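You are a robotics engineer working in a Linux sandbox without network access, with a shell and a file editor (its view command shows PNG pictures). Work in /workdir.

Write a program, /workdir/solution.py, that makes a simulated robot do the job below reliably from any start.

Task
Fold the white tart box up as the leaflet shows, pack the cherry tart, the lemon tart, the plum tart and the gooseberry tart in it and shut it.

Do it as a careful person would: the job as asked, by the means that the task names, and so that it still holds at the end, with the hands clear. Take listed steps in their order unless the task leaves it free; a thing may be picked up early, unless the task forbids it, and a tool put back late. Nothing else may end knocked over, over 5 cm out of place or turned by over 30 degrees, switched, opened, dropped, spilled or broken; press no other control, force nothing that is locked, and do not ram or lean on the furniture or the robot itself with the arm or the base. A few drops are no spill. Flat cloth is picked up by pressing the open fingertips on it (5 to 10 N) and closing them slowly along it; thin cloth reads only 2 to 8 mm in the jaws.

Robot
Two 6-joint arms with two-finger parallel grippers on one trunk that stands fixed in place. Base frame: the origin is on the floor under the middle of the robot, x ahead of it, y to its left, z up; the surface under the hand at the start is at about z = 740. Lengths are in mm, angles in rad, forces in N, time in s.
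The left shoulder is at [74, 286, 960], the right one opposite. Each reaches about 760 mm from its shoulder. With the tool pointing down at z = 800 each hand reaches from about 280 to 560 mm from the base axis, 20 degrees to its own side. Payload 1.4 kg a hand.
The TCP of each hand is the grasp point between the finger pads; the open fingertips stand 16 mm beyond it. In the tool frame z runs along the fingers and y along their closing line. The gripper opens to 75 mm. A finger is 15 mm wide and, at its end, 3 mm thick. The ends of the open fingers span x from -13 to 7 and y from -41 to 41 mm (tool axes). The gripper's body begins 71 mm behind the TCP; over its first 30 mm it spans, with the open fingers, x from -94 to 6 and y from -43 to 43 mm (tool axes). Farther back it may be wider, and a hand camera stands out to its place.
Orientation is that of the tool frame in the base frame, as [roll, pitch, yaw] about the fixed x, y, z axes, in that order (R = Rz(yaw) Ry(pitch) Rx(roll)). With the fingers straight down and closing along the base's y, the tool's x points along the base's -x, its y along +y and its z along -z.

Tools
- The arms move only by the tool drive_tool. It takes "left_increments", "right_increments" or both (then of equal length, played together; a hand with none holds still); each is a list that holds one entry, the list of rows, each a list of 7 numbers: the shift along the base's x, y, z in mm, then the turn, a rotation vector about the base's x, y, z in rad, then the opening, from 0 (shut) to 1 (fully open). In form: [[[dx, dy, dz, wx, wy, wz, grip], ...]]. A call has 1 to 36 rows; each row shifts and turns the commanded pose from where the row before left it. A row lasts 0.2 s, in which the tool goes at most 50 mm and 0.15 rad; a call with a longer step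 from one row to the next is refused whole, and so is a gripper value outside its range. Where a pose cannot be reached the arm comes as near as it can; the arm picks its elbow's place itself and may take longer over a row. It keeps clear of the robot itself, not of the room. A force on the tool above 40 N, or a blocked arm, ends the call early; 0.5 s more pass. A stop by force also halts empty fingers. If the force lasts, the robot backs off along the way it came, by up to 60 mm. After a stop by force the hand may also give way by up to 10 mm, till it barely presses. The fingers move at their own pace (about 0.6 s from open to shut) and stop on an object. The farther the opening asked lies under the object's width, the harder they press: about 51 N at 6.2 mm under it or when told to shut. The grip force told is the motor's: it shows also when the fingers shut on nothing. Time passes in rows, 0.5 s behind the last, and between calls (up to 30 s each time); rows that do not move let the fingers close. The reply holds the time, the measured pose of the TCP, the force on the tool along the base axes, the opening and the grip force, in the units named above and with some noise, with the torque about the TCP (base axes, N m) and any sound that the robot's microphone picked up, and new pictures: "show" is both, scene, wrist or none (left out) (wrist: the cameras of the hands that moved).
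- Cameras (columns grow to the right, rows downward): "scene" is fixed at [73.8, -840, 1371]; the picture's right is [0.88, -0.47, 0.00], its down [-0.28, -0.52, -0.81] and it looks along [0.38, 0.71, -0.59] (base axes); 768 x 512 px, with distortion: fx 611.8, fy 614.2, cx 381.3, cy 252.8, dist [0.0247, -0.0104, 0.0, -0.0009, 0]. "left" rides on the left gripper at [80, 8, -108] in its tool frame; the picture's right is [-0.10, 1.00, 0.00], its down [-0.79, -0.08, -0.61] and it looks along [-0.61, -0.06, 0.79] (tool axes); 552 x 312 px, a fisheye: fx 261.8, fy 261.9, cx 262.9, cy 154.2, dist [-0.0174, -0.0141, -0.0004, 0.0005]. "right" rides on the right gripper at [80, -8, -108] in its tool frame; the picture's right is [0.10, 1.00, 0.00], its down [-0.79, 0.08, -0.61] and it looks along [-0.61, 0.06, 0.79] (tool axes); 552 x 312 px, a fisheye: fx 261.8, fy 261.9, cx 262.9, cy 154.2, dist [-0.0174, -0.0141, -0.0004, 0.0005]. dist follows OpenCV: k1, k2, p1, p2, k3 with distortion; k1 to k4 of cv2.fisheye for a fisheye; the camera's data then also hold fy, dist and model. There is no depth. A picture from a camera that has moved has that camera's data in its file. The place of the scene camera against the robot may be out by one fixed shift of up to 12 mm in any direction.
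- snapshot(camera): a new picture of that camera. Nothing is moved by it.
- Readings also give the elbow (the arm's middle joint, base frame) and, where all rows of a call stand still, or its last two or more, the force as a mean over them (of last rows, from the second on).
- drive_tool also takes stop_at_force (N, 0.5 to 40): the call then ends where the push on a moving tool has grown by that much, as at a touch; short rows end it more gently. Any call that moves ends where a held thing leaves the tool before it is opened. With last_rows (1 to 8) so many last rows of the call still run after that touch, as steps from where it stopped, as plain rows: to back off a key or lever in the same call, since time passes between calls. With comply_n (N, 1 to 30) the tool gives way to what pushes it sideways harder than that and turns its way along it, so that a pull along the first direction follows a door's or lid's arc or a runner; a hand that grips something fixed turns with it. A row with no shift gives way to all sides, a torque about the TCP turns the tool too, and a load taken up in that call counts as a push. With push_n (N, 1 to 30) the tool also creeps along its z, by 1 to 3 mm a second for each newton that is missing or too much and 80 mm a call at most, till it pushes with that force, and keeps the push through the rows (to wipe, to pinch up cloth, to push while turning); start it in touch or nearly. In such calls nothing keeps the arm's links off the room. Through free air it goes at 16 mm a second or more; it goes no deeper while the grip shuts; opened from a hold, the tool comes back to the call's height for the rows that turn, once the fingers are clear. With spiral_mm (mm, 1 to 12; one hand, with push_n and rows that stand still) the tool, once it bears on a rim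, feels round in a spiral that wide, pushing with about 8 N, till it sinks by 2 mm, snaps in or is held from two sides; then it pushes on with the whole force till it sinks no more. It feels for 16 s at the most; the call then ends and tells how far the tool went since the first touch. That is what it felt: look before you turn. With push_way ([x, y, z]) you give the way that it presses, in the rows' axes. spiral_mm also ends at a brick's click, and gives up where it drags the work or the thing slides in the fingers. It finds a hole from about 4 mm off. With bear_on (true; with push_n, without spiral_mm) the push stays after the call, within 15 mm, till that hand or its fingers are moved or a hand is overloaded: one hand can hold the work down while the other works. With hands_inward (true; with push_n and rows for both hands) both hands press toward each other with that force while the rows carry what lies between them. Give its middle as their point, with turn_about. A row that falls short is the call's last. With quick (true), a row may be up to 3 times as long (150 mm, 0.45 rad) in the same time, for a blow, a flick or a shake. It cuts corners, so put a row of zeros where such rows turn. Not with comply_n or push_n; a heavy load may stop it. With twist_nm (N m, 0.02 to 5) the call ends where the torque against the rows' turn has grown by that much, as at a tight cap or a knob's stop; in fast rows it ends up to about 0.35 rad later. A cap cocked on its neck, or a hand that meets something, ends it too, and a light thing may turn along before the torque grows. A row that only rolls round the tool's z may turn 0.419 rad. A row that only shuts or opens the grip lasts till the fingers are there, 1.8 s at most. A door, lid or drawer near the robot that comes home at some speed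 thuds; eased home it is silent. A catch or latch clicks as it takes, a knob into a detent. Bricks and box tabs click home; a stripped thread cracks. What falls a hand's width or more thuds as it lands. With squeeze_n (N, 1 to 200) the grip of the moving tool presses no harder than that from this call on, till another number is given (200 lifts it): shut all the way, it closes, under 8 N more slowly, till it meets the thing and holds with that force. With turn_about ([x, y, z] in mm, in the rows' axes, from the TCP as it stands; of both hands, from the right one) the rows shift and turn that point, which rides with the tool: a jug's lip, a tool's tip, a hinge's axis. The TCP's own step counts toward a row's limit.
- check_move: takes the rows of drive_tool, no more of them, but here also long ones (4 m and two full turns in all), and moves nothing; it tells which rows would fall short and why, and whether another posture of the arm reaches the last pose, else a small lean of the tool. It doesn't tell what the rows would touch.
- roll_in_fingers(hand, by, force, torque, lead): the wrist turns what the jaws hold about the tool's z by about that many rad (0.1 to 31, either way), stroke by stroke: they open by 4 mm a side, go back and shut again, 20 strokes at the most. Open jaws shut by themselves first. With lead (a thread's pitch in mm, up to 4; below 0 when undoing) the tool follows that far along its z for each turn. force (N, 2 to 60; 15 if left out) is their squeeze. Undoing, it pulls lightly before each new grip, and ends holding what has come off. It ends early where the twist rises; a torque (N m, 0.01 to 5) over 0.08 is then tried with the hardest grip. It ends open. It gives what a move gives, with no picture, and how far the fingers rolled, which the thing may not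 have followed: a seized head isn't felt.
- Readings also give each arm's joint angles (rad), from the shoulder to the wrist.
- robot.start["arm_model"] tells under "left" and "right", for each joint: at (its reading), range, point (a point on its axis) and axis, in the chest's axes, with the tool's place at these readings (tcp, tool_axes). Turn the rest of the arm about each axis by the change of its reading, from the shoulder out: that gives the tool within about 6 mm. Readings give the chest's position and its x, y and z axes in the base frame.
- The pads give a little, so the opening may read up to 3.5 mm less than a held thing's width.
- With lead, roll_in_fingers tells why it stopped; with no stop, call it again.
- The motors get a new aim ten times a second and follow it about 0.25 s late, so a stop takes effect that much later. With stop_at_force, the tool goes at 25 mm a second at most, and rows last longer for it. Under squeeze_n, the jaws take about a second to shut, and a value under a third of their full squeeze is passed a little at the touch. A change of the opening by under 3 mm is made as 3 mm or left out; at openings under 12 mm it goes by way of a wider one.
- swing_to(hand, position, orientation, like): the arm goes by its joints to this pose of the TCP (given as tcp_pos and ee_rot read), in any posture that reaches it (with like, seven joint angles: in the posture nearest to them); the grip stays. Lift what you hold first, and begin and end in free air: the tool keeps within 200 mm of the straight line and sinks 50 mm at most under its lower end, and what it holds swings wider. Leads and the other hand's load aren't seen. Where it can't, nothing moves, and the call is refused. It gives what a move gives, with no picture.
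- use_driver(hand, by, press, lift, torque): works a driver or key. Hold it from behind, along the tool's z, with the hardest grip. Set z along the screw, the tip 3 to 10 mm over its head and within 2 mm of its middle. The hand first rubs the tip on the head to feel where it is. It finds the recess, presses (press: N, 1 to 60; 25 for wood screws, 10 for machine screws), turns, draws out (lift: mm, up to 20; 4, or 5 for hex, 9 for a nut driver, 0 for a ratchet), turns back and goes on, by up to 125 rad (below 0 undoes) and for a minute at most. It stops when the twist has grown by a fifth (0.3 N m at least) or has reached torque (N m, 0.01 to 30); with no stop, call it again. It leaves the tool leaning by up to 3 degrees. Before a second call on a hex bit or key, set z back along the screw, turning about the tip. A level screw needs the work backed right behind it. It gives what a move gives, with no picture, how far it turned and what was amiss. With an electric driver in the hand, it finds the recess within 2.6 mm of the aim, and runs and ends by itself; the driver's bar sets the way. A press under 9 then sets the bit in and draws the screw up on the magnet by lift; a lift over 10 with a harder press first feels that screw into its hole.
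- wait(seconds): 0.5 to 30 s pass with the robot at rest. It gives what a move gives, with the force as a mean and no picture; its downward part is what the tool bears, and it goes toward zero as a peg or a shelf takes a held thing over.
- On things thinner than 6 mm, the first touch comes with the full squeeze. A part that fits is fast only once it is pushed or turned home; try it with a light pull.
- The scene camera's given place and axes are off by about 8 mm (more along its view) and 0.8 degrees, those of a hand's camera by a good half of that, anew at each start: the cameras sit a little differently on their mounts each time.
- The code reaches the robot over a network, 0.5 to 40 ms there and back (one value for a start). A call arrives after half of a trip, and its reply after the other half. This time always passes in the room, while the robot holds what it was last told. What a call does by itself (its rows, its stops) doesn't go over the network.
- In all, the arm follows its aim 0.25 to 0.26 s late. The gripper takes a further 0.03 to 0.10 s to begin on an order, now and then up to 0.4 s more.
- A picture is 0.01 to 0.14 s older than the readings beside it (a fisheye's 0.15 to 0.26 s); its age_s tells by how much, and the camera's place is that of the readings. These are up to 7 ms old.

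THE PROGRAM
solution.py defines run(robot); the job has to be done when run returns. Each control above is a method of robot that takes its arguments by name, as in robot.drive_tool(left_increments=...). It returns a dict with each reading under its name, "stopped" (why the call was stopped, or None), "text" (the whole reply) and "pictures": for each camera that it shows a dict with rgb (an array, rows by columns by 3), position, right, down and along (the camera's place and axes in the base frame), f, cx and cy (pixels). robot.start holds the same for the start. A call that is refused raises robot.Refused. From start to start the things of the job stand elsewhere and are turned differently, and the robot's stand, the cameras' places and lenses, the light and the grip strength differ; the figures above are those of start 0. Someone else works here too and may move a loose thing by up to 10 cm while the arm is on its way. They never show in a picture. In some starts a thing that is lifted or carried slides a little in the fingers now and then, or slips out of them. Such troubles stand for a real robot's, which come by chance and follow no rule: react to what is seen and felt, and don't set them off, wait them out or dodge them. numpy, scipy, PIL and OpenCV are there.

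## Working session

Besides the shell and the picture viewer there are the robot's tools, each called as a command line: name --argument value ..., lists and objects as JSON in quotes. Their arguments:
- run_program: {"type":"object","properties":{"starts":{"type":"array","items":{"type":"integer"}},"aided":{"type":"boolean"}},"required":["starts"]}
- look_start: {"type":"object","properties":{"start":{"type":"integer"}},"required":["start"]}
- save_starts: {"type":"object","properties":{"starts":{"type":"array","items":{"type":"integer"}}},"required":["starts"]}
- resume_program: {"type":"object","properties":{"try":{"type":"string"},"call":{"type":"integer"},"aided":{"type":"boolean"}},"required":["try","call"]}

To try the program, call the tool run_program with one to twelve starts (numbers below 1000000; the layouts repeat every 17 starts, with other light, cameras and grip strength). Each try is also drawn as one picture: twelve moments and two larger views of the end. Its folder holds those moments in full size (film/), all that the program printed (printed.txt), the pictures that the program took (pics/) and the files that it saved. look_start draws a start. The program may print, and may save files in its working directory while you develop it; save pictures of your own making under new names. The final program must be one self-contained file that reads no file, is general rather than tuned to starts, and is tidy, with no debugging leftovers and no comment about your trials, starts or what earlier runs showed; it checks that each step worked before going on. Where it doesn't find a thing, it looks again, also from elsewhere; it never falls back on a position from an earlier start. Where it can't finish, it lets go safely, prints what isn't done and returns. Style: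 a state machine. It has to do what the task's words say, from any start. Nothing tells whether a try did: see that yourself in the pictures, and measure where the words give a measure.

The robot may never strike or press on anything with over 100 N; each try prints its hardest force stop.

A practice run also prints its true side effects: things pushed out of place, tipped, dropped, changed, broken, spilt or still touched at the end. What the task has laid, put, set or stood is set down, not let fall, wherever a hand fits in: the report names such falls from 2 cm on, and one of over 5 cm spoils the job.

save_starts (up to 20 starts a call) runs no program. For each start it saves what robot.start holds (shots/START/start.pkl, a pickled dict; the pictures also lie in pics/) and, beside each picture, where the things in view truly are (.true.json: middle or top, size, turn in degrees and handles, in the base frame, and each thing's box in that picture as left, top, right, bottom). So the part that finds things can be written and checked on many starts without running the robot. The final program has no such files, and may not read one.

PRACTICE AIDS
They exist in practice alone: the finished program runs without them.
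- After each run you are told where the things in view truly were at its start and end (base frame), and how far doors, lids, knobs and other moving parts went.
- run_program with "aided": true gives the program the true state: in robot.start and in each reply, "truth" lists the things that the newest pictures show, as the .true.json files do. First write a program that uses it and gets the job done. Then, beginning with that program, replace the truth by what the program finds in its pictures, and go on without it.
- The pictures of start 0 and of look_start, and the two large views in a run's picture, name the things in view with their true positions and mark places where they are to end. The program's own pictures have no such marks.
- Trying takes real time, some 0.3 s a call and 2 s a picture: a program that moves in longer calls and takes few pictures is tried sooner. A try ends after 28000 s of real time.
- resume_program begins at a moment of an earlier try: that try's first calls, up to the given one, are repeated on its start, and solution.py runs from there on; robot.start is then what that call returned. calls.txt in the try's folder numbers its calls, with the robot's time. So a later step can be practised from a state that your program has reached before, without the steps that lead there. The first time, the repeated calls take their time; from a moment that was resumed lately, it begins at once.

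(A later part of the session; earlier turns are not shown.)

```bash
cd /workdir/w; cat src/f_steps.py
```

```text
# ---------------------------------------------------------------- the steps

DRAG_SHARE = 0.6
TOUCH = 2.3
LOCKED = {'front': (90, 2), 'rim': (81, 2), 'inner': (99, 2), 'near side': (89, 2), 'far side': (89, 2),
          'near front ear': (90, 2), 'far front ear': (90, 2)}
SPRUNG = [{'front': (front, 6), 'rim': (rim, 3), 'inner': (inner, 6)}
          for front in (18, 34, 52) for rim, inner in ((3, 33), (5, 58), (36, 72))]
LID_POSES = [{'back': (87, 2), 'lid': (85, 4), 'flap': (93, 3)}] + [
    {'back': (back, 7), 'lid': (lid, 7), 'flap': (flap, 8)}
    for back in (28, 44, 60, 75) for lid in (14, 30, 46, 62) for flap in (50, 78)]


class Folder(Worker):
    """The steps of the job. Each makes one attempt, and tells whether the step is seen to be done."""

    def __init__(self, robot):
        super().__init__(robot)
        self.goal = None
        self.bite, self.bitten, self.topped_up = None, Counter(), Counter()
        self.presses = self.lid_presses = 0
        self.grasp_pitch = 0

    def find_things(self):
        box = self.box
        self.survey(200, 44)
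        for hand, v in (('right', -150), ('left', 20)):
            self.park(other(hand))
            for yaw, height in ((25, 110), (-15, 60)):
                way = Way(box.at(-30, v, height), box.R @ ori(yaw * self.arms[hand].side, 10), OPEN)
                self.go({hand: self.above(hand, way, height)})
                box.see_carton(hand, self.view(hand))
        self.find_tarts(chart=True)
        nearest = np.clip(self.table.edge + 88, 369, 416)
        self.goal = min((vec(nearest + x, y, TABLE) for x in range(0, 34, 11) for y in range(-25, 36, 15)), key=self.drawback)
        return True

    def needs_drag(self, goal):
        """The blank is still flat, and lies too far off for a side to be raised."""
        origin = self.box.origin
        return (not handles(self.box) and np.linalg.norm((goal - origin)[:2]) > 45
                and (origin[0] > 495 or self.cramped or self.bitten.total() > 8))

    def sweep(self, goal):
        """The carton's edges on its way to a place, where it stands square to the robot. A drag does not turn it."""
        box, unturned = self.box, DRAG_SHARE * self.needs_drag(goal)
        return np.array([box.moved(k * (goal - box.origin), -np.interp(k, (unturned, 1), (0, box.yaw))).marks()
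                         for k in np.linspace(0, 1, 12)])

    def in_the_way(self, goal):
        sweep = self.sweep(goal)
        away = lambda foot: np.linalg.norm(sweep - foot, axis=2).min(1) - TART_RADIUS
        return [name for name, foot in self.table.tarts.items()
                if not self.in_carton(foot) and (away(foot)[-1] < 30 or away(foot)[2:].min() < 8)]

    def drawback(self, goal):
        """What speaks against working at a place: the arms' reach, the leaflet and the tarts."""
        return (abs(goal[0] - 380) / 15 + max(0, goal[0] - 402) / 5 + abs(goal[1] - 5) / 30 + len(self.in_the_way(goal))
                + max(0, 50 - self.table.from_leaflet(self.sweep(goal)[-1]).min()) / 8)

    def misplaced(self):
        if not handles(self.box):
            return self.needs_drag(self.goal)
        off = np.linalg.norm((self.goal - self.box.origin)[:2]) + 2.5 * abs(self.box.yaw)
        return off > (8 if self.cramped else 42) or bool(self.cramped and self.in_the_way(self.goal))

    def grip_card(self, plan, ways, **pace):
        """Shuts the jaws on a panel. If there is none between them, the folds that it hangs on are in doubt."""
        hand, box = plan.hand, self.box
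        self.settle({hand: plan.near})
        self.follow({hand: ways}, squeeze_n=CARD_SQUEEZE, **pace)
        if plan.panel and not 1 < self.arms[hand].opening < 8:
            self.follow({hand: [plan.near] * 3 + [plan.hover]}, step=12)
            for fold in FOLDS:
                if fold.index in PANELS[plan.panel].chain and not (self.locked() and fold.name in LOCKED):
                    box.expect(fold.name, box[fold.name], 10, (max(box[fold.name] - 45, 0), 105))
            raise Upset

    def lead(self, plan, seconds):
        """Takes a panel in the jaws, leads it on, and holds it there till its crease has set."""
        self.grip_card(plan, plan.take)
        self.follow({plan.hand: plan.work}, step=10)
        self.robot.wait(seconds=seconds)
        self.release(plan)

    def move_carton(self):
        """Sets aside a tart that is in the way or, once none is, slides the carton to its place."""
        for name in self.in_the_way(self.goal)[:1]:
            return self.move_tart(name, self.asides)
        return self.carry_carton() if handles(self.box) else self.drag_blank()

    def drag_blank(self):
        box = self.box
        shift = DRAG_SHARE * (self.goal - box.origin) * (1, 1, 0)
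        plan = self.choose(drags(box, shift))
        hand = plan.hand
        self.park(other(hand))
        self.go({hand: plan.hover._replace(opening=OPEN)})
        self.look(hand)
        plan = Drag(box, shift, *plan.variant)
        self.grip_card(plan, plan.take, step=6)
        self.push_along(hand, plan.work, 11)
        box.origin = box.origin + shift - self.arms[hand].shortfall(plan.work[-1])[0] * (1, 1, 0)
        self.release(plan)
        box.loosen(shift=10, yaw=4)
        self.cramped = False
        self.look(hand)

    def carry_carton(self):
        box = self.box
        plan = self.choose(carries(box, self.goal))
        hand = plan.hand
        self.park(other(hand))
        self.go({hand: plan.hover})
        self.look(hand)
        plan = Carry(box, self.goal, *plan.variant)
        self.follow({hand: [plan.hover, blend(plan.near, plan.hover, 0.6)]})
        self.grip_card(plan, plan.take)
        self.follow({hand: plan.work}, step=10, twist=0.04)
        self.settle({hand: plan.work[-1]})
        self.release(plan, 15)
        box.origin, box.R = self.goal + (box.origin[2] - TABLE) * Z, turn(Z, -box.yaw) @ box.R
        box.loosen(shift=8, yaw=4, folds=1)
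        self.cramped = False
        self.look(hand)

    def crease(self, names, wanted):
        """Bites a panel over, unless it already stands up by itself.

        A bite that gains nothing gives way to another, and a panel that stays just short is let be in the end.
        """
        box, plan = self.box, self.bite
        plan = Bite(box, plan.name, *plan.variant) if plan and plan.name in names else None
        fresh = lambda plan: self.bitten[plan.attempt] < 3
        if not plan or self.room(plan) < 12 or not fresh(plan):
            plan = self.choose(filter(fresh, group) for group in bites(box, [plan.name] if plan else names))
        self.bite, name, hand = plan, plan.name, plan.hand
        self.park(other(hand))
        self.go({hand: plan.hover})
        self.look(hand)
        start = reach_and_bend(box, name)[1]
        if start > wanted - 2 * self.topped_up[name, wanted]:
            return True
        plan = Bite(box, name, *plan.variant)
        if self.room(plan) < 0:
            return False
        self.bitten[plan.attempt] += 1
        self.topped_up[name, wanted] += start > wanted - 8
        self.follow({hand: [plan.hover]})
        self.settle({hand: plan.near})
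        bent = self.follow({hand: plan.land}, step=8) and self.follow({hand: plan.work}, step=8, squeeze_n=plan.squeeze)
        if bent and (plan.reached > 120 or name == 'rim'):
            self.robot.wait(seconds=25)
        if not (bent and self.follow({hand: plan.leave}, step=10, squeeze_n=200)):
            self.back_off({hand: plan.leave[-1]})
        box.loosen(shift=5, yaw=2, folds=0.5)
        rest = max(start, rest_angle(plan.reached))
        if name == 'rim':
            box.expect('rim', 0.1 * rest, 3)
            box.expect('inner', 0.9 * rest, 8, (-3, 0.9 * rest + 18))
        else:
            box.expect(name, rest, 10, (max(start - 27, 0), rest + 18))
        return False

    def raise_side(self, name):
        return self.box[name] > 78 and not self.box.ranges or self.crease([name], 78)

    @contextlib.contextmanager
    def team_up(self, helpers, groups):
        """One hand presses the carton down, and the other comes to where its work begins."""
        box, (hold, plan) = self.box, self.choose_pair(helpers, groups)
        self.park(plan.hand)
        self.go({hold.hand: hold.hover})
        self.look(hold.hand)
        hold, stood = type(hold)(box, *hold.variant), {name: box[name] for name in hold.touched}
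        self.follow({hold.hand: [hold.hover, blend(hold.near, hold.hover, 0.55)]})
        self.grip_card(hold, hold.take, step=6, twist=0.05)
        for name in stood:
            box.expect(name, 90, 2)
        try:
            self.go({plan.hand: plan.hover})
            yield hold, plan
        finally:
            self.release(hold, 15)
            box.loosen(shift=3, yaw=1.5, folds=1)
            for name, angle in stood.items():
                box.expect(name, angle, 3)

    def fold_ear(self, name):
        box = self.box
        if box[name] > 80 and not box.ranges:
            return True
        places = {'left': (40, 112, 170), 'right': (-40, -120, -230)}
        with self.team_up(lambda hand: holds(box, hand, places[hand]), ear_twists(box, name)) as (_, plan):
            hand = plan.hand
            self.look(hand)
            plan = EarTwist(box, name, *plan.variant)
            self.follow({hand: [plan.hover, plan.near._replace(at=plan.near.at + 30 * Z)]})
            self.lead(plan, 20)
        box.expect(name, 85, 10, (0, 110))
        self.look(hand)
        self.topped_up[name] += 1
        return box[name] > 83 - 3 * self.topped_up[name]

    def lift(self, wall, places):
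        """Raises a wall by a panel that hangs on it."""
        box = self.box
        with self.team_up(lambda hand: holds(box, hand, places, 15), lifts(box, wall)) as (_, plan):
            hand = plan.hand
            self.look(hand)
            plan = Lift(box, wall, *plan.variant)
            self.follow({hand: [plan.hover, blend(plan.near, plan.hover, 0.55)]})
            self.lead(plan, 15)
        return plan

    def raise_front(self):
        box = self.box
        if box['front'] < 20:
            rest, inner = self.lift('front', (-30, -50)).rest, box['inner']
            box.guesses = [{'front': (front, 4), 'rim': (box['rim'], 2), 'inner': (bent, 6)} for front, bent in (
                (rest, min(inner, 0.4 * inner + 32)), (rest / 2, inner), (box['front'], inner))]
            self.view_front()
        return box['front'] >= 20

    def view_front(self):
        """Looks at the front wall from outside and above, where its three folds can be told apart."""
        box = self.box
        self.park('right')
        self.go({'left': self.above('left', Way(box.at(-50, 185, 0), box.R @ turn(X, -42) @ ori(0, -5), OPEN), 100)})
        self.look('left')

    def crease_back(self):
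        box = self.box
        if box['back'] < 10:
            plan = self.lift('back', (20, 35))
            wing = plan.panel
            box.expect('back', plan.rest, 8, (0, 48))
            box.expect(wing, box[wing], 8, (box[wing] - 24, box[wing] + 9))
            self.look(plan.hand)
        return box['back'] >= 10

    def lock_front(self):
        """The side that leans out more is held upright, which gives the front wall a firm stop."""
        box = self.box
        if self.locked():
            return True
        sides = [name for name in SIDES if box[name] < min(box[side] for side in SIDES) + 1.5]
        with self.team_up(lambda hand: braces(box, sides, hand), wall_rolls(box)) as (brace, plan):
            hand = plan.hand
            self.look(hand)
            plan = WallRoll(box, *plan.variant)
            if not (self.roll_wall(plan) and self.follow({brace.hand: [brace.ease]}) and self.press_tabs(plan)):
                self.open_up(hand)
                self.back_off({hand: plan.leave[-1]})
        if self.clicks > 1:
            box.guesses = [LOCKED]
            self.look(hand)
        else:
            box.guesses = [LOCKED] + SPRUNG
            self.view_front()
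        return self.locked()

    def locked(self):
        """The front wall stands by itself, and its tabs have clicked or will go no deeper."""
        return self.box['front'] > 80 and (self.clicks > 1 or self.presses > 2)

    def roll_wall(self, plan):
        """Rolls the inner wall down and pinches it, again and again until the hand has sunk right over the wall."""
        hand = plan.hand
        if plan.stand:
            self.clicks = self.presses = 0
        self.follow({hand: [plan.hover._replace(opening=45)] * 2})
        self.settle({hand: plan.near})
        going = self.push_along(hand, plan.stand, 12, squeeze_n=CARD_SQUEEZE)
        for first in (0, 1, 1, 1):
            going = going and self.push_along(hand, plan.roll[first:], 18) and self.insist({hand: plan.pinch}, step=8)
            if self.arms[hand].shortfall(plan.pinch[0])[0][2] > -9:
                break
        return going

    def press_tabs(self, plan):
        """Presses on the rim while the jaws ease their hold on the walls, until both tabs have clicked."""
        hand = plan.hand
        self.presses += 1
        going = self.insist({hand: plan.tilt}, step=8, twist=0.06)
        for way in plan.press:
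            if going and self.clicks < 2:
                going = self.insist({hand: [way] * 5})
        return going and self.insist({hand: plan.tilt[:1]}) and self.insist({hand: plan.leave}, step=12, squeeze_n=200)

    def raise_lid(self):
        box = self.box
        if box['back'] > 34:
            return True
        leaning = lambda hand: [hold for hold in holds(box, hand, (45,), 15) if abs(hold.variant[4]) > 20]
        with self.team_up(leaning, lid_pushes(box, False)) as (_, plan):
            plan = LidPush(box, False, *plan.variant)
            self.follow({plan.hand: [plan.hover, plan.near] + plan.work + [plan.home]}, step=12)
            self.robot.wait(seconds=25)
            self.release(plan, 15)
        box.guesses = [{'back': (back, 7), 'lid': (15, 8)} for back in (44, 54, 32, 18)]
        self.park(plan.hand)
        self.view_inside()
        return box['back'] > 34

    def view_inside(self):
        self.park('right')
        self.go({'left': self.above('left', Way(self.box.at(10, 30, 0), self.box.R @ ori(-60, 0), OPEN), 135)})
        self.count_packed('left', self.look('left'))

    def asides(self, name, arm, pitch):
        """Ways to set a tart down on bare table, off the carton's path and apart from the other tarts."""
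        foot, spots = self.table.tarts[name], self.table.free_spots(50)[::7]
        others = [at for key, at in self.table.tarts.items() if key != name] + [arm.root]
        spots = spots[(cdist(spots, self.sweep(self.goal)[:, ::4].reshape(-1, 3)).min(1) > TART_RADIUS + 55)
                      & (cdist(spots, others).min(1) > 105)]
        reach = np.linalg.norm((spots - arm.root)[:, :2], axis=1)
        cost = np.linalg.norm(spots - foot, axis=1) + 2 * np.maximum(np.abs(reach - 400 - 1.5 * pitch) - 50, 0)
        return [plan for spot in spots[np.argsort(cost)[:30:6]] for plan in grasps(spot, name, arm, pitch, OPEN, (0,))]

    def slots(self, name, arm, pitch):
        """Ways to set a tart down in a slot that no other tart is in."""
        others = [foot for key, foot in self.table.feet().items() if key != name] + [arm.root]
        feet = [foot for foot in map(self.box.at, SLOTS) if cdist([foot], others).min() > 2 * TART_RADIUS + 1]
        return [plan for foot in feet for plan in boxed_grasps(self.box, foot, name, arm, pitch)]

    def tart_moves(self, name, places):
        """Pairs of a grasp and a way to set the tart down, with the hand as upright as its reach allows.

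        A tart that takes a very slanted hand is only brought nearer.
        """
        foot = self.table.tarts[name]
        arm = self.arms['left' if foot[1] > self.box.origin[1] else 'right']
        for pitch in (5, 18, -12, 30, 40, 50, 58):
            takes = self.ranked(boxed_grasps(self.box, foot, name, arm, pitch) if self.in_carton(foot)
                                else grasps(foot, name, arm, pitch, OPEN))
            puts = self.ranked((places if pitch < 45 else self.asides)(name, arm, pitch)) if takes else []
            yield [(min(takes[0][0], room), (takes[0][1], put)) for room, put in puts[:1]]

    def move_tart(self, name, places):
        take, put = self.accept(self.tart_moves(name, places), 14)
        if self.pick_up(take):
            self.set_down(put)

    def pick_up(self, take):
        """Lifts a tart, unless it turns out to stand elsewhere or higher than it was thought to.

        Fingertips that touch the table would stick and then shut with a jerk, so such a grasp is given up.
        """
        name, hand, arm, tarts = take.tart, take.hand, self.arms[take.hand], self.table.tarts
        self.park(other(hand))
        self.go({hand: take.hover})
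        if self.spot_tart(hand, name) > 25:
            return None
        take = type(take)(tarts[name], *take.variant)
        self.settle({hand: take.near})
        if take.variant[3] < 35 and self.spot_tart(hand, name) > 12:
            return None
        take = type(take)(tarts[name], *take.variant)
        self.follow({hand: [take.near]})
        self.settle({hand: take.down})
        if arm.borne < TOUCH:
            self.follow({hand: [arm.here()._replace(opening=0)] * 12}, squeeze_n=TART_SQUEEZE)
        if arm.borne >= TOUCH:
            tarts[name] = take.foot + np.clip(2.5 - arm.shortfall(take.down)[0][2], 2.5, 7) * Z
            self.follow({hand: [arm.here()._replace(opening=take.down.opening)] * 4 + [take.near]})
            return None
        arm.holding, self.grasp_pitch = name, take.variant[3]
        del tarts[name]
        self.check_grip(arm)
        self.follow({hand: [take.down._replace(at=take.down.at + 25 * Z)]}, step=12)
        return take

    def let_down(self, hand, way):
        """Eases the held tart onto what is under it, and opens the jaws."""
        arm = self.arms[hand]
        self.check_grip(arm)
        self.settle({hand: way._replace(at=way.at + 6 * Z)})
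        self.follow({hand: [way] * 3}, step=3)
        if np.linalg.norm(arm.shortfall(way)[0]) > 12:
            raise Upset
        arm.holding = None
        self.follow({hand: [way] * 4})

    def check_grip(self, arm):
        """Waits for the jaws to come to rest on the tart; upsets the step if it is not between them."""
        for _ in range(5):
            if 36 < arm.opening < 56 and arm.grip > 0.7:
                return
            self.follow({arm.name: [arm.here()] * 5})
        self.dropped[arm.holding], arm.holding = arm.tcp * (1, 1, 0) + TABLE * Z, None
        self.follow({arm.name: [arm.here()._replace(opening=OPEN)] * 4})
        raise Upset

    def set_down(self, put):
        box, name, hand, arm = self.box, put.tart, put.hand, self.arms[put.hand]
        boxed, spot = self.in_carton(put.foot), (put.foot - box.origin) @ box.R
        self.park(other(hand))
        self.check_grip(arm)
        over = put.hover if boxed else put.near
        self.carry(hand, over)
        self.check_grip(arm)
        self.go({hand: over})
        view = self.look(hand) if boxed else self.view(hand)
        put = Grasp(box.at(spot) if boxed else put.foot, *put.variant, self.grip_point(hand, view))
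        self.follow({hand: [put.hover if boxed else put.near]})
        self.settle({hand: put.near})
        self.let_down(hand, put.down)
        self.follow({hand: [put.near, put.hover]}, step=15)
        self.table.tarts[name] = put.foot
        if boxed:
            self.view_inside()
        else:
            self.spot_tart(hand, name)

    def grip_point(self, hand, view):
        """Where the middle of the held tart's top is in the tool's frame."""
        arm = self.arms[hand]
        tcp, R = arm.forward(arm.true_joints())[:2]
        foot, score = self.table.match(hand, view, arm.holding, tcp + R @ GRIP - TART_HEIGHT * Z, 24)
        slid = (foot + TART_HEIGHT * Z - tcp) @ R - GRIP
        return GRIP + unit(slid) * max(0, np.linalg.norm(slid) - 4) * (score > 0.5)

    def flip_places(self, name, arm, pitch):
        """Ways to set a tart down where the hand has room to lean both ways."""
        spots = self.table.free_spots(50)[::19]
        spots = spots[np.argsort(np.linalg.norm(spots - vec(370, 440 * arm.side, TABLE), axis=1))[:8]]
        return [plan for spot in spots for plan in grasps(spot, name, arm, pitch, OPEN, (0,))]

    def turn_over(self, name):
        """Sets a tart that lies face down on its base again, after taking it to where there is room for that."""
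        free = self.table.free_spots(38)
        options = self.ranked(plan for plan in flips(self.table.tarts[name], name)
                              if cdist([plan.landing], free).min() < 2 * CELL)
        if not options or options[0][0] < 10 - 5 * self.topped_up[name]:
            self.topped_up[name] += 1
            return self.move_tart(name, self.flip_places)
        plan = self.pick_up(options[0][1])
        if plan:
            self.follow({plan.hand: plan.tip}, twist=0.08)
            self.let_down(plan.hand, plan.on_edge)
            self.follow({plan.hand: [plan.on_edge] * 5 + [plan.leave]}, step=15)

    def pack(self):
        """Sees to one more tart: first one that stands askew in the carton, then the farthest, last one face down."""
        tarts, upturned = self.table.tarts, self.table.upturned
        reach = lambda foot: min(np.linalg.norm(foot - arm.root) for arm in self.arms.values())
        name = max(tarts, key=lambda name: (name not in upturned, self.in_carton(tarts[name]), reach(tarts[name])),
                   default=None)
        if name in upturned:
            self.turn_over(name)
        elif name:
            self.move_tart(name, self.slots)
        return len(self.table.packed) == len(FILLINGS)

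    def lid_down(self):
        return self.box['back'] + self.box['lid'] > 160

    def shut(self):
        """Sees from behind how the lid stands; tucks it in if it is open, and else presses it home."""
        box = self.box
        box.guesses = [{}] + LID_POSES
        self.park('left')
        self.go({'right': self.lookout('right', *box.at(20, -250, 0)[:2], -10, 0)})
        self.look('right')
        self.park('right')
        return self.press_lid() if self.lid_down() else self.tuck_lid()

    def tuck_lid(self):
        box = self.box
        stop, push = self.choose_pair(lambda hand: stops(box, hand), lid_pushes(box, True))
        tuck = self.choose(tucks(box))
        self.go({stop.hand: stop.hover})
        self.look(stop.hand)
        stop, push, tuck = Stop(box, *stop.variant), LidPush(box, True, *push.variant), Tuck(box, *tuck.variant)
        self.follow({stop.hand: [stop.hover, stop.near]})
        self.settle({stop.hand: stop.press})
        self.go({push.hand: push.hover})
        going = (self.follow({push.hand: [push.near] + push.work[:4]}, step=12)
                 and self.push_along(push.hand, push.work[4:] + [push.home], 7))
        self.release(stop, 20)
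        if going:
            self.swing({tuck.hand: tuck.hover._replace(at=tuck.hover.at + 50 * box.R @ Y)})
            self.follow({tuck.hand: [tuck.hover]})
            self.settle({tuck.hand: tuck.near})
            backing = lambda way: push.home._replace(force=box.R @ Y * max(0, -way.force @ box.R @ Y - 1))
            all(self.follow({tuck.hand: [way], push.hand: [backing(way)]}, step=6) for way in tuck.work)
        self.release(push, 15)
        if going:
            self.release(tuck)
        self.follow({h: [self.above(h, arm.here(), 230)] for h, arm in self.arms.items()})
        box.loosen(shift=6, yaw=2, folds=1)
        self.lid_presses = 0

    def press_lid(self):
        box = self.box
        plan = self.choose(lid_presses(box))
        self.go({plan.hand: plan.hover})
        box.guesses = [{'back': (88, 1.5), 'lid': (lid, 3), 'flap': (180 - lid, 3)} for lid in (84, 89, 94)]
        self.look(plan.hand)
        if self.lid_presses and box['back'] + box['lid'] > 179 - 2 * self.lid_presses:
            return True
        plan = LidPress(box, *plan.variant)
        self.follow({plan.hand: [plan.hover, plan.near]})
        self.push_along(plan.hand, plan.work, 12)
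        self.robot.wait(seconds=25)
        self.release(plan)
        box.loosen(shift=2, yaw=1)
        self.lid_presses += 1


# ---------------------------------------------------------------- the state machine

# The main line of states: what each is to do, the step with its arguments, and how often it may be tried.
STATES = [('find the things', Folder.find_things, (), 2),
          ('raise a side', Folder.crease, (SIDES, 50), 18),
          *[('raise the ' + name, Folder.raise_side, (name,), 18) for name in SIDES],
          *[('fold in the ' + name, Folder.fold_ear, (name,), 6) for name in EARS],
          ('crease the inner wall', Folder.crease, (['rim'], 58), 18),
          ('raise the front wall', Folder.raise_front, (), 6),
          ('lock the front wall', Folder.lock_front, (), 6),
          *[('fold the ' + name, Folder.crease, ([name], 83), 18) for name in WINGS],
          ('fold the flap', Folder.crease, (['flap'], 45), 18),
          ('crease the back wall', Folder.crease_back, (), 6),
          ('raise the lid', Folder.raise_lid, (), 5),
          ('pack the tarts', Folder.pack, (), 36),
          ('shut the lid', Folder.shut, (), 14)]
DETOURS = {'find the carton again': 30, 'put the tart down': 8, 'find the tarts': 9, 'bring the carton within reach': 20}


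class Job(Folder):
    """Goes through STATES in their order, by way of a detour whenever the carton or a tart is out of place."""

    def __init__(self, robot):
        super().__init__(robot)
        self.stage = 0
        self.tries = Counter()

    def next_state(self):
        carrying = [arm for arm in self.arms.values() if arm.holding]
        if self.stage and not self.carton_seen:
            return 'find the carton again', Job.survey, (140, 28)
        if carrying:
            return 'put the tart down', Job.put_down, (carrying[0],)
        if self.stage and len(self.table.feet()) < len(FILLINGS):
            return 'find the tarts', Job.seek_tarts, ()
        if self.stage and not (self.box.ranges or self.lid_down()) and self.misplaced():
            return 'bring the carton within reach', Job.move_carton, ()
        return STATES[self.stage][:3]

    def seek_tarts(self):
        if self.box['back'] > 34:
            self.view_inside()
        if len(self.table.feet()) < len(FILLINGS):
            self.find_tarts()

    def put_down(self, arm, anywhere=False):
        """Sets down a tart that is still in the hand: in the carton if that can be done, or else on the table."""
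        pitch = self.grasp_pitch
        self.table.tarts[arm.holding] = arm.tcp * (1, 1, 0) + TABLE * Z
        anywhere |= self.box['back'] < 34 or arm.holding in self.table.upturned or self.tries['put the tart down'] > 3
        groups = [self.slots, self.asides][anywhere:]
        put = self.choose(places(arm.holding, arm, pitch) for places in groups)
        del self.table.tarts[arm.holding]
        self.set_down(put)

    def advance(self):
        name, step, arguments = self.next_state()
        self.tries[name] += 1
        if self.tries[name] > DETOURS.get(name, STATES[self.stage][3]):
            raise Trouble('could not ' + name)
        try:
            if step(self, *arguments) and name not in DETOURS:
                self.stage, self.cramped = self.stage + 1, False
        except Upset:
            self.withdraw()
        self.unmoved &= step is Job.survey

    def work(self):
        try:
            while self.stage < len(STATES):
                self.advance()
            print('The box is folded, packed and shut.')
        except (Trouble, self.robot.Refused) as trouble:
            print('Stopped: %s. Not done: %s.' % (trouble, ', '.join(state[0] for state in STATES[self.stage:])))
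        self.withdraw()
        for hand, arm in self.arms.items():
            with contextlib.suppress(Upset):
                if arm.holding:
                    self.put_down(arm, anywhere=True)
            self.park(hand)


def run(robot):
    Job(robot).work()
```

```bash
cd /workdir/w; cat src/d_plan.py
```

```text
# ---------------------------------------------------------------- ways of working the card

SIDES = ('far side', 'near side')
EARS = ('far back ear', 'far front ear', 'near back ear', 'near front ear')
WINGS = ('far wing', 'near wing')
BEND_TO = {'side': 149, 'rim': 161, 'wing': 157, 'flap': 114}


def rest_angle(bent):
    """Where a crease comes to rest after it has been bent this far."""
    return max(0.0, 0.55 * bent - 5)


def fold_steps(length, inside, start, most, end):
    """Fold angle, roll and opening while the outer finger turns a panel over, the inner one standing `inside`."""
    height, roll, stuck, steps = length * sin(start), 0.0, True, []
    for angle in np.arange(start, end, 2.0):
        edge = vec(inside + length * cos(angle), length * sin(angle))
        on_face = np.degrees(np.arctan2(27 * sin(angle) + 1.5, inside + 27 * cos(angle)))
        if angle - roll < 90:
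            stuck = stuck and np.hypot(*edge) > height + 5 and angle - roll <= 60
            if stuck:
                wanted = np.degrees(np.arctan2(edge[1], edge[0]) - np.arcsin(height / np.hypot(*edge)))
                if wanted > most and angle - roll < 50:
                    break
                stuck = wanted <= most
                roll = min(wanted, most)
            else:
                roll = min(most, max(roll, min(roll + 1.5, on_face)))
            width = edge @ vec(cos(roll), sin(roll))
        else:
            roll = min(roll + 1.5, most, on_face)
            width = inside * sin(angle) / sin(angle - roll)
            if inside * sin(roll) / sin(angle - roll) < 14 or edge @ vec(cos(roll), sin(roll)) < 4:
                break
        steps.append((angle, roll, width + 1.5 * sin(min(angle, 90))))
    return steps


def reach_and_bend(box, name):
    """How far a panel reaches from its crease and how far it is bent; the rim counts with the inner wall."""
    names = ['rim', 'inner'] if name == 'rim' else [name]
    return sum(PANELS[n].length for n in names) - 3 * (name == 'rim'), sum(box[n] for n in names)


class Bite:
    """One hand across a crease: the inner finger pins the card down, the outer one turns the panel over."""

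    def __init__(self, box, name, hand, along, flip, pitch, most):
        self.name, self.hand, self.variant = name, hand, (hand, along, flip, pitch, most)
        panel, (length, start) = PANELS[name], reach_and_bend(box, name)
        self.touched = [p.name for p in FOLDS if panel.index in p.chain] + [n for n in PANELS if 'ear' in n and name == 'rim']
        start = np.clip(start, 0, 80)
        flat, self.attempt = start < 7, (name, hand, along, flip, pitch, start // 7)
        out, axis = box.R @ panel.out, box.R @ panel.axis
        crease = box.at(panel.hinge * np.abs(panel.out) + along * np.abs(panel.axis) + Z * CARD)
        R = box.R @ ori(flip + 90 * abs(panel.out[0]), pitch)
        corner = 7 if pitch > 0 else -10
        if flat:
            R = turn(Z, 10 * np.sign(corner * np.cross(out, R[:, 0])[2])) @ R
        sense = np.sign(out @ R[:, 1])
        inside = min(OPEN - 4 - length * cos(start), length + 9)
        end = BEND_TO[name.split()[-1]]
        steps = fold_steps(length, inside, start, min(most, 24) if flat and name != 'rim' else most, end)
        self.reached = steps[-1][0]
        pinning, self.squeeze, lead = (25, 17, 12) if flat else (19, 10, 8) if start < 50 else (14, 14, 3)

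        def way(roll, width, asked, press=0.0, lift=0.0, share=1.0, aside=0.0):
            pin = Way(crease - (inside + 1.5 - aside) * out + lift * Z, turn(axis, roll) @ R, asked,
                      -press * Z - press * np.clip(0.22 - roll / 120, 0, 0.22) * out,
                      vec(corner, -sense * (width / 2 + 1.5), 16))
            return by_point(pin, pin.point * (1, 2 * share - 1, 1))

        dip, aside = -4.0 if flat else -1.0, 10 * sin(start)
        self.hover = way(0, OPEN, OPEN, lift=max(45, length * sin(start) + 20), aside=aside)
        self.near = way(dip, OPEN, OPEN, lift=11, aside=aside)
        self.land = [way(dip, OPEN, OPEN, lift=5), way(dip, OPEN, OPEN, 5, share=0.6),
                     way(dip, OPEN, OPEN, pinning, share=0.85)]
        asked, marks = OPEN, steps[:1]
        for step in steps:
            if abs(step[1] - marks[-1][1]) > 3.5 or marks[-1][2] - step[2] > 3.5 or step is steps[-1]:
                marks.append(step)
        self.work = [way(dip * part, steps[0][2], steps[0][2] - min(less, lead), pinning, share=0.85) for part, less in (
            (1, 4), (0.95, 4), (0.9, 4), (0.8, 8), (0.65, 8), (0.5, 12), (0.35, 12), (0.2, 12))[::1 if flat else 3]]
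        for angle, roll, width in marks:
            wanted = width - np.interp(angle - roll, (25, 80), (lead, 1))
            if wanted < asked - 3:
                asked = wanted
            self.work.append(way(roll, width, asked, pinning))
        self.axis, self.out, self.crease, self.sense, self.corner = axis, out, crease, sense, corner
        if inside > length + 4 and end > 160:
            self.reached, grip = 180, inside - 29
            self.work += [way(12, grip + 1, grip, 12, share=0.6), way(6, grip, grip, 16, share=0.3),
                          way(2, grip, grip, 18, share=0.15), way(1, grip, grip, 18, share=0.15)]
            marks = [(0, 17, 64), (0, 23, grip + 14), (0, 23, grip + 4), (0, 16, grip - 4), (0, 6, grip - 8)]
        else:
            marks = marks[::-3][::-1]
        self.leave = [way(roll, min(OPEN, width + 8), min(OPEN, width + 8), 12) for _, roll, width in marks[::-1]]
        self.leave += [way(0, OPEN, OPEN, 8), way(0, OPEN, OPEN, lift=5), way(0, OPEN, OPEN, lift=15, aside=aside),
                       way(0, OPEN, OPEN, lift=72, aside=aside)]

    def ways(self):
        return [self.hover, self.near, self.land[-1]] + self.work[::-3] + self.leave[::2]


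def bites(box, names):
    along = {'side': (0, -30, 30, -60, 60), 'wing': (-232, -208, -258), 'flap': (0, -40, 40), 'rim': (0, -10, 10)}
    pitches = lambda name: (-5, 5) if reach_and_bend(box, name)[1] < 7 else (-5, 5, -20, 20)
    for most in (38, 33, 29, 22):
        yield [Bite(box, name, *variant, most) for name in names
               for variant in itertools.product(HANDS, along[name.split()[-1]], (0, 180), pitches(name))]


class Hold:
    """Shut fingers press the carton down."""
    touched, panel = (), None

    def __init__(self, box, hand, v, yaw, pitch, roll, force=12):
        self.hand, self.variant = hand, (hand, v, yaw, pitch, roll, force)
        R = box.R @ turn(X, roll) @ ori(yaw, pitch)
        way = lambda lift, press=0: Way(box.at(0, v, CARD + lift), R, 0, -press * Z, vec(7 if pitch > 0 else -3, 0, 16))
        self.hover, self.near = way(75), way(10)
        self.take, self.leave = [way(0, 4), way(0, force)], [way(0), self.near, self.hover]

    def ways(self):
        return [self.hover, self.take[-1]]


def holds(box, hand, places, force=12):
    side = 1 if hand == 'left' else -1
    return [Hold(box, hand, v, side * yaw, pitch, -side * roll, force)
            for v, yaw, pitch, roll in itertools.product(places, (-70, -35, 0, 35), (5, 20), (0, 15, 28))]


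class Drag(Hold):
    """Shut fingers press lightly on the flat blank and slide it along."""
    touched = tuple(PANELS)

    def __init__(self, box, shift, *variant):
        super().__init__(box, *variant)
        down = self.take[-1]
        pull = 0.4 * np.linalg.norm(down.force) * unit(shift)
        self.work = [down._replace(at=down.at + k * shift, force=down.force + pull) for k in np.linspace(0, 1, 7)[1:]]
        self.leave = [way._replace(at=way.at + shift) for way in self.leave]

    def ways(self):
        return super().ways() + self.work[1::2] + self.leave[-1:]


def drags(box, shift):
    for v in (-50, 0, 50, -150):
        yield [Drag(box, shift, hand, v, yaw, pitch, 0, 7)
               for hand, yaw, pitch in itertools.product(HANDS, (-35, 0, 35), (5, 20, 35))]


class Carry:
    """The jaws take a side wall by its upper edge and slide the whole carton to another place."""

    def __init__(self, box, goal, name, hand, along, flip, pitch):
        self.hand, self.variant = hand, (name, hand, along, flip, pitch)
        side = PANELS[name]
        self.touched, self.panel = tuple(PANELS), name

        def way(share, opening, out=0.0, stand=max(box[name], 80)):
            twin = box.moved(share * (goal - box.origin), -share * box.yaw)
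            at, R = twin.placed(name, (114 + out) * side.out + along * Y, {name: stand})
            return Way(at, R @ turn(side.axis, -90) @ ori(90 + flip, pitch), opening, point=np.zeros(3))

        self.hover, self.near = way(0, OPEN, 70, box[name]), way(0, 30, 0, box[name])
        self.take = [self.near._replace(opening=0)] * 6
        self.work = [way(share, 0) for share in np.linspace(0, 1, 5)]
        self.leave = [way(1, 30)] * 3 + [way(1, 30, 45), way(1, OPEN, 70)]

    def ways(self):
        return [self.hover, self.near] + self.work + self.leave[-1:]


def handles(box):
    return [name for name in SIDES if box[name] > 45]


def carries(box, goal):
    for places in ((15,), (-15, 45)):
        yield [Carry(box, goal, *variant)
               for variant in itertools.product(handles(box), HANDS, places, (0, 180), (-15, 0, 15, 30))]


class Brace:
    """The jaws take a side wall, stand it upright and press the carton down by it."""

    def __init__(self, box, name, hand, along, pitch):
        self.hand, self.variant = hand, (name, hand, along, pitch)
        side = PANELS[name]
        self.touched, self.panel = (name,), name

        def way(stand, opening, out=0.0, press=0.0):
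            at, R = box.placed(name, (110 + out) * side.out + along * Y, {name: stand})
            return Way(at, R @ turn(side.axis, -90) @ ori(90, pitch), opening, -press * Z, np.zeros(3))

        self.hover, self.near = way(box[name], OPEN, 70), way(box[name], 30)
        self.take = [self.near._replace(opening=0)] * 6 + [way(88, 0, 0, 4), way(92, 0, 0, 15)]
        self.ease = way(88, 0, 0, 15)
        self.leave = [way(85, 0)] + [way(85, 30)] * 3 + [way(85, 30, 45), way(85, OPEN, 70)]

    def ways(self):
        return [self.hover, self.near, self.take[-1], self.leave[-1]]


def braces(box, names, hand):
    return [Brace(box, name, hand, along, pitch) for name in names for along in (-15, -30) for pitch in (42, 50)]


class EarTwist:
    """The jaws take an ear by its upper edge and turn it about its crease."""

    def __init__(self, box, name, hand, flip, lean, upright, ahead):
        self.name, self.hand, self.variant = name, hand, (hand, flip, lean, upright, ahead)
        ear = PANELS[name]
        side = FOLDS[ear.parent - 1]
        self.touched, self.panel = (name, side.name), name
        down = -cos(lean) * side.out - sin(lean) * ear.out
        axes = np.array([np.cross(flip * Z, down), flip * Z, down]).T

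        def way(angle, opening, lift=0.0, lead=0.0, stand=upright):
            at = box.placed(name, 132 * side.out + ear.hinge * Y + 33 * ear.out, {name: angle, side.name: stand})[0]
            R = box.placed(name, ear.hinge, {name: angle + lead, side.name: stand})[1] @ axes
            return Way(at + lift * Z, R, opening, point=vec(-4, 0, 0))

        first, stand = np.clip(box[name], 0, 90), box[side.name]
        self.hover, self.near = (way(first, OPEN, 60, ahead, stand), way(first, 36, 0, ahead, stand))
        self.take = [way(first + ahead / 2, 0, 0, ahead / 2, stand)] * 6
        self.work = [way(angle, 0) for angle in np.linspace(first + ahead + 8, 152, 14)]
        self.leave = [way(angle, 0) for angle in (135, 120, 105, 90)] + [way(88, 30)] * 3 + [way(88, 30, 40),
                                                                                        way(88, OPEN, 60)]

    def ways(self):
        return [self.hover, self.near] + self.work[::-3] + self.leave[-1:]


def ear_twists(box, name):
    for ahead in (0, 18, 32):
        yield [EarTwist(box, name, *variant, ahead)
               for variant in itertools.product(HANDS, (1, -1), (0, 14, -14, 26), (78, 87))]


class Lift:
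    """The jaws take a panel that stands up, and by it raise the wall that it hangs on."""

    def __init__(self, box, wall, name, hand, along, pitch, pivot, high):
        self.hand, self.variant = hand, (name, hand, along, pitch, pivot, high)
        self.touched, self.panel = [p.name for p in FOLDS if INDEX[wall] in p.chain], name
        panel, first, bent = PANELS[name], box[wall], box[name]
        least, weight = (42, 4.5) if wall == 'front' else (85, 1.8)

        def way(raised, bent, opening, out=0.0, pull=0.0):
            spot = along * np.abs(panel.axis) + panel.hinge * np.abs(panel.out) + (panel.length - 20 + out) * panel.out
            at, R = box.placed(name, spot, {wall: raised, name: bent})
            normal = box.placed(wall, spot, {wall: raised})[1][:, 2]
            R = R @ turn(panel.axis, -90) @ ori(90 * abs(panel.out[0]), pitch + pivot * raised / high)
            return Way(at, R, opening, pull * normal, np.zeros(3))

        self.rest, last = rest_angle(high), min(bent, 1.45 * least + 5)
        self.hover, self.near = way(first, bent, OPEN, 65), way(first, bent, 34)
        self.take = [way(first, bent, 0)] * 6
        self.work = [way(first + (high - first) * k, bent + (least - bent) * k, 0, pull=weight * min(1, 3 * k))
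                     for k in np.linspace(0, 1, 8)[1:]]
        self.leave = [way(raised, (last + least) / 2, 0) for raised in ((high + self.rest) / 2, self.rest - 5)]
        self.leave += [way(self.rest - 5, last, opening, out) for opening, out in [(34, 0)] * 3 + [(34, 45), (OPEN, 65)]]

    def ways(self):
        return [self.hover, self.near] + self.work[::-3] + self.leave[-1:]


def lifts(box, wall):
    if wall == 'front':
        yield [Lift(box, wall, 'inner', 'left', u, pitch, 0, 62) for u in (0, -14, 14) for pitch in (5, 18, -10)]
    else:
        for high in (80, 66, 54):
            yield [Lift(box, wall, name, 'right', -232, pitch, end - pitch, high)
                   for name in ('near wing', 'far wing') for pitch in (5, 20) for end in (35, 52)]


class WallRoll:
    """One finger pushes the front wall upright, the other rolls the inner wall over the ears.

    The jaws then hold both walls together while the palm presses the tabs down into their slots.
    """
    touched = ('front', 'rim', 'inner', 'near front ear', 'far front ear', 'near side', 'far side')

    def __init__(self, box, hand, u, pitch):
        self.hand, self.variant = hand, (hand, u, pitch)
        crease = PANELS['front'].hinge[1]

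        def way(inward, z, opening, lean, push=(0, 0), pitch=pitch):
            tip = vec(7 if pitch > 0 else -10, -(opening / 2 + 1.5), 16)
            return Way(box.at(u, crease - inward, z), box.R @ turn(X, -lean) @ ori(0, pitch), opening,
                       box.R @ vec(0, -push[0], push[1]), tip)

        def behind(front, lean, push):
            return way(46.5 * cos(lean) - 48 * cos(front) - 2, 46.5 * sin(lean) + 48 * sin(front), 45, lean, push)

        front, tilt = box['front'], box['front'] + box['rim'] + box['inner'] - 90
        over = lambda a, off=42: way(off * sin(a) - 58 * cos(front), off * cos(a) + 1.5 + 58 * sin(front), 45, 42)
        self.hover, self.near = over(tilt - 14, 95)._replace(opening=OPEN), over(tilt - 22)
        self.stand = [over(a) for a in np.linspace(tilt, 45, 3)]
        self.stand += [behind(a, np.interp(a, (60, 88), (42, 33)), np.interp(a, (front, 65), (0, 4.5)) * vec(sin(a), cos(a)))
                       for a in np.linspace(front + 8, 88, 5)]
        self.stand += [way(39, 58, 43, 18, (3.5, -5))]
        self.roll = [way(38, 49, 41, 12, (3, -10)), way(33, 40, 35, 10, (2, -14)), way(27, 32, 28, 6, (1, -14)),
                     way(18, 26, 19, 2, (0, -8))]
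        self.pinch = [way(9.5, 24, 9.5, 0, (0, -4))._replace(opening=0)] * 8
        tilted = by_point(way(9.5, 30, 9.5, 0, pitch=-28)._replace(opening=0), PALM)
        press = lambda force, opening: Way(tilted.at * (1, 1, 0) + (TABLE + 55) * Z, tilted.R, opening, -force * Z, PALM)
        self.tilt = [tilted, press(10, 0), press(21, 0)]
        self.press = 3 * [press(*step) for step in ((27, 0), (28, 9.6), (30, 13), (30, 0), (6, 0))]
        self.leave = [tilted._replace(opening=opening) for opening in (13, 30, 30)]
        self.leave += [way(20, 72, 31, 0, pitch=-15), way(42, 110, OPEN, 0)]
        if tilt > 42:
            low = behind(front - 14, 42, (0, 0))
            self.near, self.stand[:3] = low._replace(at=low.at - 25 * low.R[:, 2]), [low]
            self.hover = low._replace(at=low.at - 60 * low.R[:, 2] + 25 * Z, opening=OPEN)
        if front > 80:
            self.hover, self.near, self.stand, self.roll = self.leave[-1], self.leave[-2], [], []

    def ways(self):
        return [self.hover, self.near] + self.stand[::2] + self.roll[::2] + self.pinch[:1] + self.press[2:3] + self.leave[-2:]


def wall_rolls(box):
    yield [WallRoll(box, 'left', -50, pitch) for pitch in (-5, 5, -15)]


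class Stop:
    """Two fingertips stand against the front wall, so that the carton cannot slide away."""
    touched = ('front', 'rim', 'inner', 'near front ear', 'far front ear')

    def __init__(self, box, hand, yaw, pitch, roll):
        self.hand, self.variant = hand, (hand, yaw, pitch, roll)
        R = box.R @ turn(Y, roll) @ ori(yaw, pitch)
        way = lambda v, z: Way(box.at(0, v, z), R, 50, point=vec(7 if pitch < 0 else -13, 0, 16))
        self.hover, self.near, self.press = way(118, 95)._replace(opening=OPEN), way(104, 38), way(90, 38)
        self.leave = [self.near, way(150, 60), way(160, 130)]

    def ways(self):
        return [self.hover, self.press, self.leave[-1]]


def stops(box, hand):
    return [Stop(box, hand, yaw, pitch, roll) for yaw, pitch in ((90, -25), (90, -35), (90, -15)) for roll in (0, -8)]


class LidPush:
    """A fingertip pushes the lid from behind: first to stand the back wall up, later to bring the lid over.

    For that the jaws are open, and the rear finger ends against the back wall.
    """
    touched = ('back', 'lid', 'flap', 'near wing', 'far wing')

    def __init__(self, box, shutting, hand, pitch):
        self.hand, self.variant = hand, (hand, pitch)
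        opening = OPEN * shutting

        def way(back, lid, along, lean, off=0.0, push=0.0):
            at, R = box.placed('lid', vec(0, -135.8 - along, -1.5 - off), {'back': back, 'lid': lid})
            return Way(at, box.R @ turn(X, lean) @ ori(0, pitch), opening, push * R[:, 2], vec(0, opening / 2 + 2, 16))

        back, lid = box['back'], box['lid']
        if shutting:
            self.hover, self.near = way(back, lid, 175, 40, 45), way(back, lid, 100, 45, 25)
            self.work = [way(back + (90 - back) * k, max(lid, 28 * k), 90 - 36 * k, 45 - 3 * k, 8 - 8 * k, 2 * k)
                         for k in np.linspace(0, 1, 5)]
            self.work += [way(*step, 0, 2.5) for step in ((90, 42, 55, 42), (90, 52, 60, 40), (89, 59, 63, 39))
                          if step[1] > lid]
            self.home = way(88, 65, 67, 39.5, 0, 2)
            self.leave = [self.home._replace(at=self.home.at + box.R @ vec(0, -25, up), force=0 * Z) for up in (15, 90)]
        else:
            self.near = way(back, lid, 178, 35, 25)
            self.hover = self.near._replace(at=self.near.at + box.R @ vec(0, -15, 70))
            self.work = [way(back + 4, lid, 152, 35, 14)] + [
                way(a, lid + 15 * k, 150 - 35 * k, 35, 14 - 14 * k, 1.5)
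                for a, k in zip(np.linspace(back + 14, 88, 5), np.linspace(0, 1, 5))]
            self.home = way(91, 34, 85, 30, 0, 3)
            self.leave = [way(90, 25, 100, 33), way(70, 20, 125, 38), way(42, 15, 150, 42, 10), way(42, 15, 200, 35, 30)]

    def ways(self):
        return [self.hover, self.near] + self.work[::2] + [self.home, self.leave[-1]]


def lid_pushes(box, shutting):
    yield [LidPush(box, shutting, 'right', pitch) for pitch in (5, 20, -10)]


class Tuck:
    """One finger brings the lid down while the other bends the flap in behind the front wall."""
    touched = tuple(PANELS)

    def __init__(self, box, hand, pitch):
        self.hand, self.variant = hand, (hand, pitch)
        flap = min(box['flap'], 85)

        def way(lid, flap, lever, down=0.0, inward=0.0, off=0.0):
            folds = {'back': 88, 'lid': lid, 'flap': flap}
            upper = box.placed('lid', vec(0, -271, -1.5 - off), folds)[0]
            lower = box.placed('flap', vec(0, -298.8 - lever, -1.5 - off), folds)[0]
            _, v, z = (upper - lower) @ box.R
            R = box.R @ turn(X, -np.degrees(np.arctan2(z, -v))) @ ori(0, pitch)
            return Way((upper + lower) / 2, R, min(np.hypot(v, z), OPEN), box.R @ vec(0, -inward, -down),
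                       vec(7 if pitch > 0 else -10, 0, 16))

        self.near = way(62, flap, 44, off=10)._replace(opening=OPEN)
        self.hover = self.near._replace(at=self.near.at + box.R @ vec(0, 10, 30))
        self.work = [way(68, flap + 3, 37, 1), way(69, (flap + 110) / 2, 33, 1.5, 1.5), way(70, 110, 28, 1.5, 3.5),
                     way(76, 108, 26, 2, 3.5), way(80, 102, 25, 3, 3)]
        self.work.append(way(85, 96, 16, 2, 1))
        last = way(83, 92, 18, off=3)
        self.leave = [last._replace(at=last.at + box.R @ vec(0, v, z)) for v, z in ((0, 0), (6, 12), (20, 60))]

    def ways(self):
        return [self.hover] + self.work[::2] + self.leave[-1:]


def tucks(box):
    yield [Tuck(box, 'left', pitch) for pitch in (5, 18, -10)]


class LidPress:
    """Shut fingertips press the lid home."""
    touched = tuple(PANELS)

    def __init__(self, box, hand, yaw, pitch):
        self.hand, self.variant = hand, (hand, yaw, pitch)
        way = lambda z, press=0: Way(box.at(0, 55, z), box.R @ ori(yaw, pitch), 0, -press * Z, vec(7, 0, 16))
        self.hover, self.near = way(150)._replace(opening=OPEN), way(90)
        self.work = [way(72, 3), way(62, 4), way(55, 4)]
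        self.leave = [way(56), way(75), way(110), self.hover]

    def ways(self):
        return [self.hover, self.work[-1]]


def lid_presses(box):
    yield [LidPress(box, 'left', yaw, pitch) for yaw in (0, -35) for pitch in (5, 20)]


GRIP, PAD = vec(-3, 0, 0), vec(-3, 0, 8)
SLOTS = [vec(u, v, CARD) for v in (-38, 26) for u in (33, -33)]


class Grasp:
    """The jaws stand on both sides of a tart's rim, to take it or to set it down."""
    touched = ()

    def __init__(self, foot, name, hand, yaw, pitch, opening, grip=GRIP):
        self.foot, self.tart, self.hand, self.variant = foot, name, hand, (name, hand, yaw, pitch, opening)
        R = ori(yaw, pitch)
        way = lambda up, back=0: Way(foot + (TART_HEIGHT + up) * Z - back * R[:, 2], R, opening, point=grip)
        boxed = opening < OPEN
        self.hover, self.near, self.down = way(50 + 20 * boxed, 50), way(36 + 32 * boxed), way(0)

    def ways(self):
        return [self.hover, self.near, blend(self.near, self.down, 0.7), self.down]


class Flip(Grasp):
    """A tart that lies face down is turned onto its edge, from where it tips onto its base under the hand."""

    def __init__(self, foot, name, hand, yaw, pitch, opening):
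        super().__init__(foot, name, hand, yaw, pitch, opening, PAD + 6.5 * Z @ ori(yaw, pitch))
        way = lambda pitch, up: Way(foot + up * Z, ori(yaw, pitch), 66, point=PAD)
        self.tip, self.on_edge, self.leave = [way(pitch, 42), way(5, 42), way(54, 42)], way(54, 26), way(54, 80)
        self.landing = foot - 42 * turn(Z, yaw) @ X

    def ways(self):
        return super().ways() + self.tip + [self.on_edge, self.leave]


class Route:
    """A hand that holds a tart goes straight from corner to corner."""
    touched = ()

    def __init__(self, hand, corners):
        self.hand, self.corners = hand, corners
        self.legs = [(a, b, between(a, b, 20, 0.15)) for a, b in itertools.pairwise(corners)]
        self.length = sum(count for _, _, count in self.legs)

    def ways(self):
        return [blend(a, b, k / count)._replace(opening=OPEN) for a, b, count in self.legs for k in range(count + 1)]


def grasps(foot, name, arm, pitch, opening, headings=(0, -25, 25, -50, 50, -90, 90)):
    """Grasps whose heading is told from the line between the arm's root and the tart."""
    x, y, _ = foot - arm.root
    return [Grasp(foot, name, arm.name, np.degrees(np.arctan2(y, x)) + heading, pitch, opening) for heading in headings]


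def boxed_grasps(box, foot, name, arm, pitch):
    return [Grasp(foot, name, arm.name, box.yaw + yaw + more, pitch, 64) for yaw in (45, -45, 135, -135)
            for more in (0, -15, 15)]


def flips(foot, name):
    return [Flip(foot, name, hand, yaw, -35, OPEN) for hand in HANDS for yaw in range(-130, 131, 20)]
```

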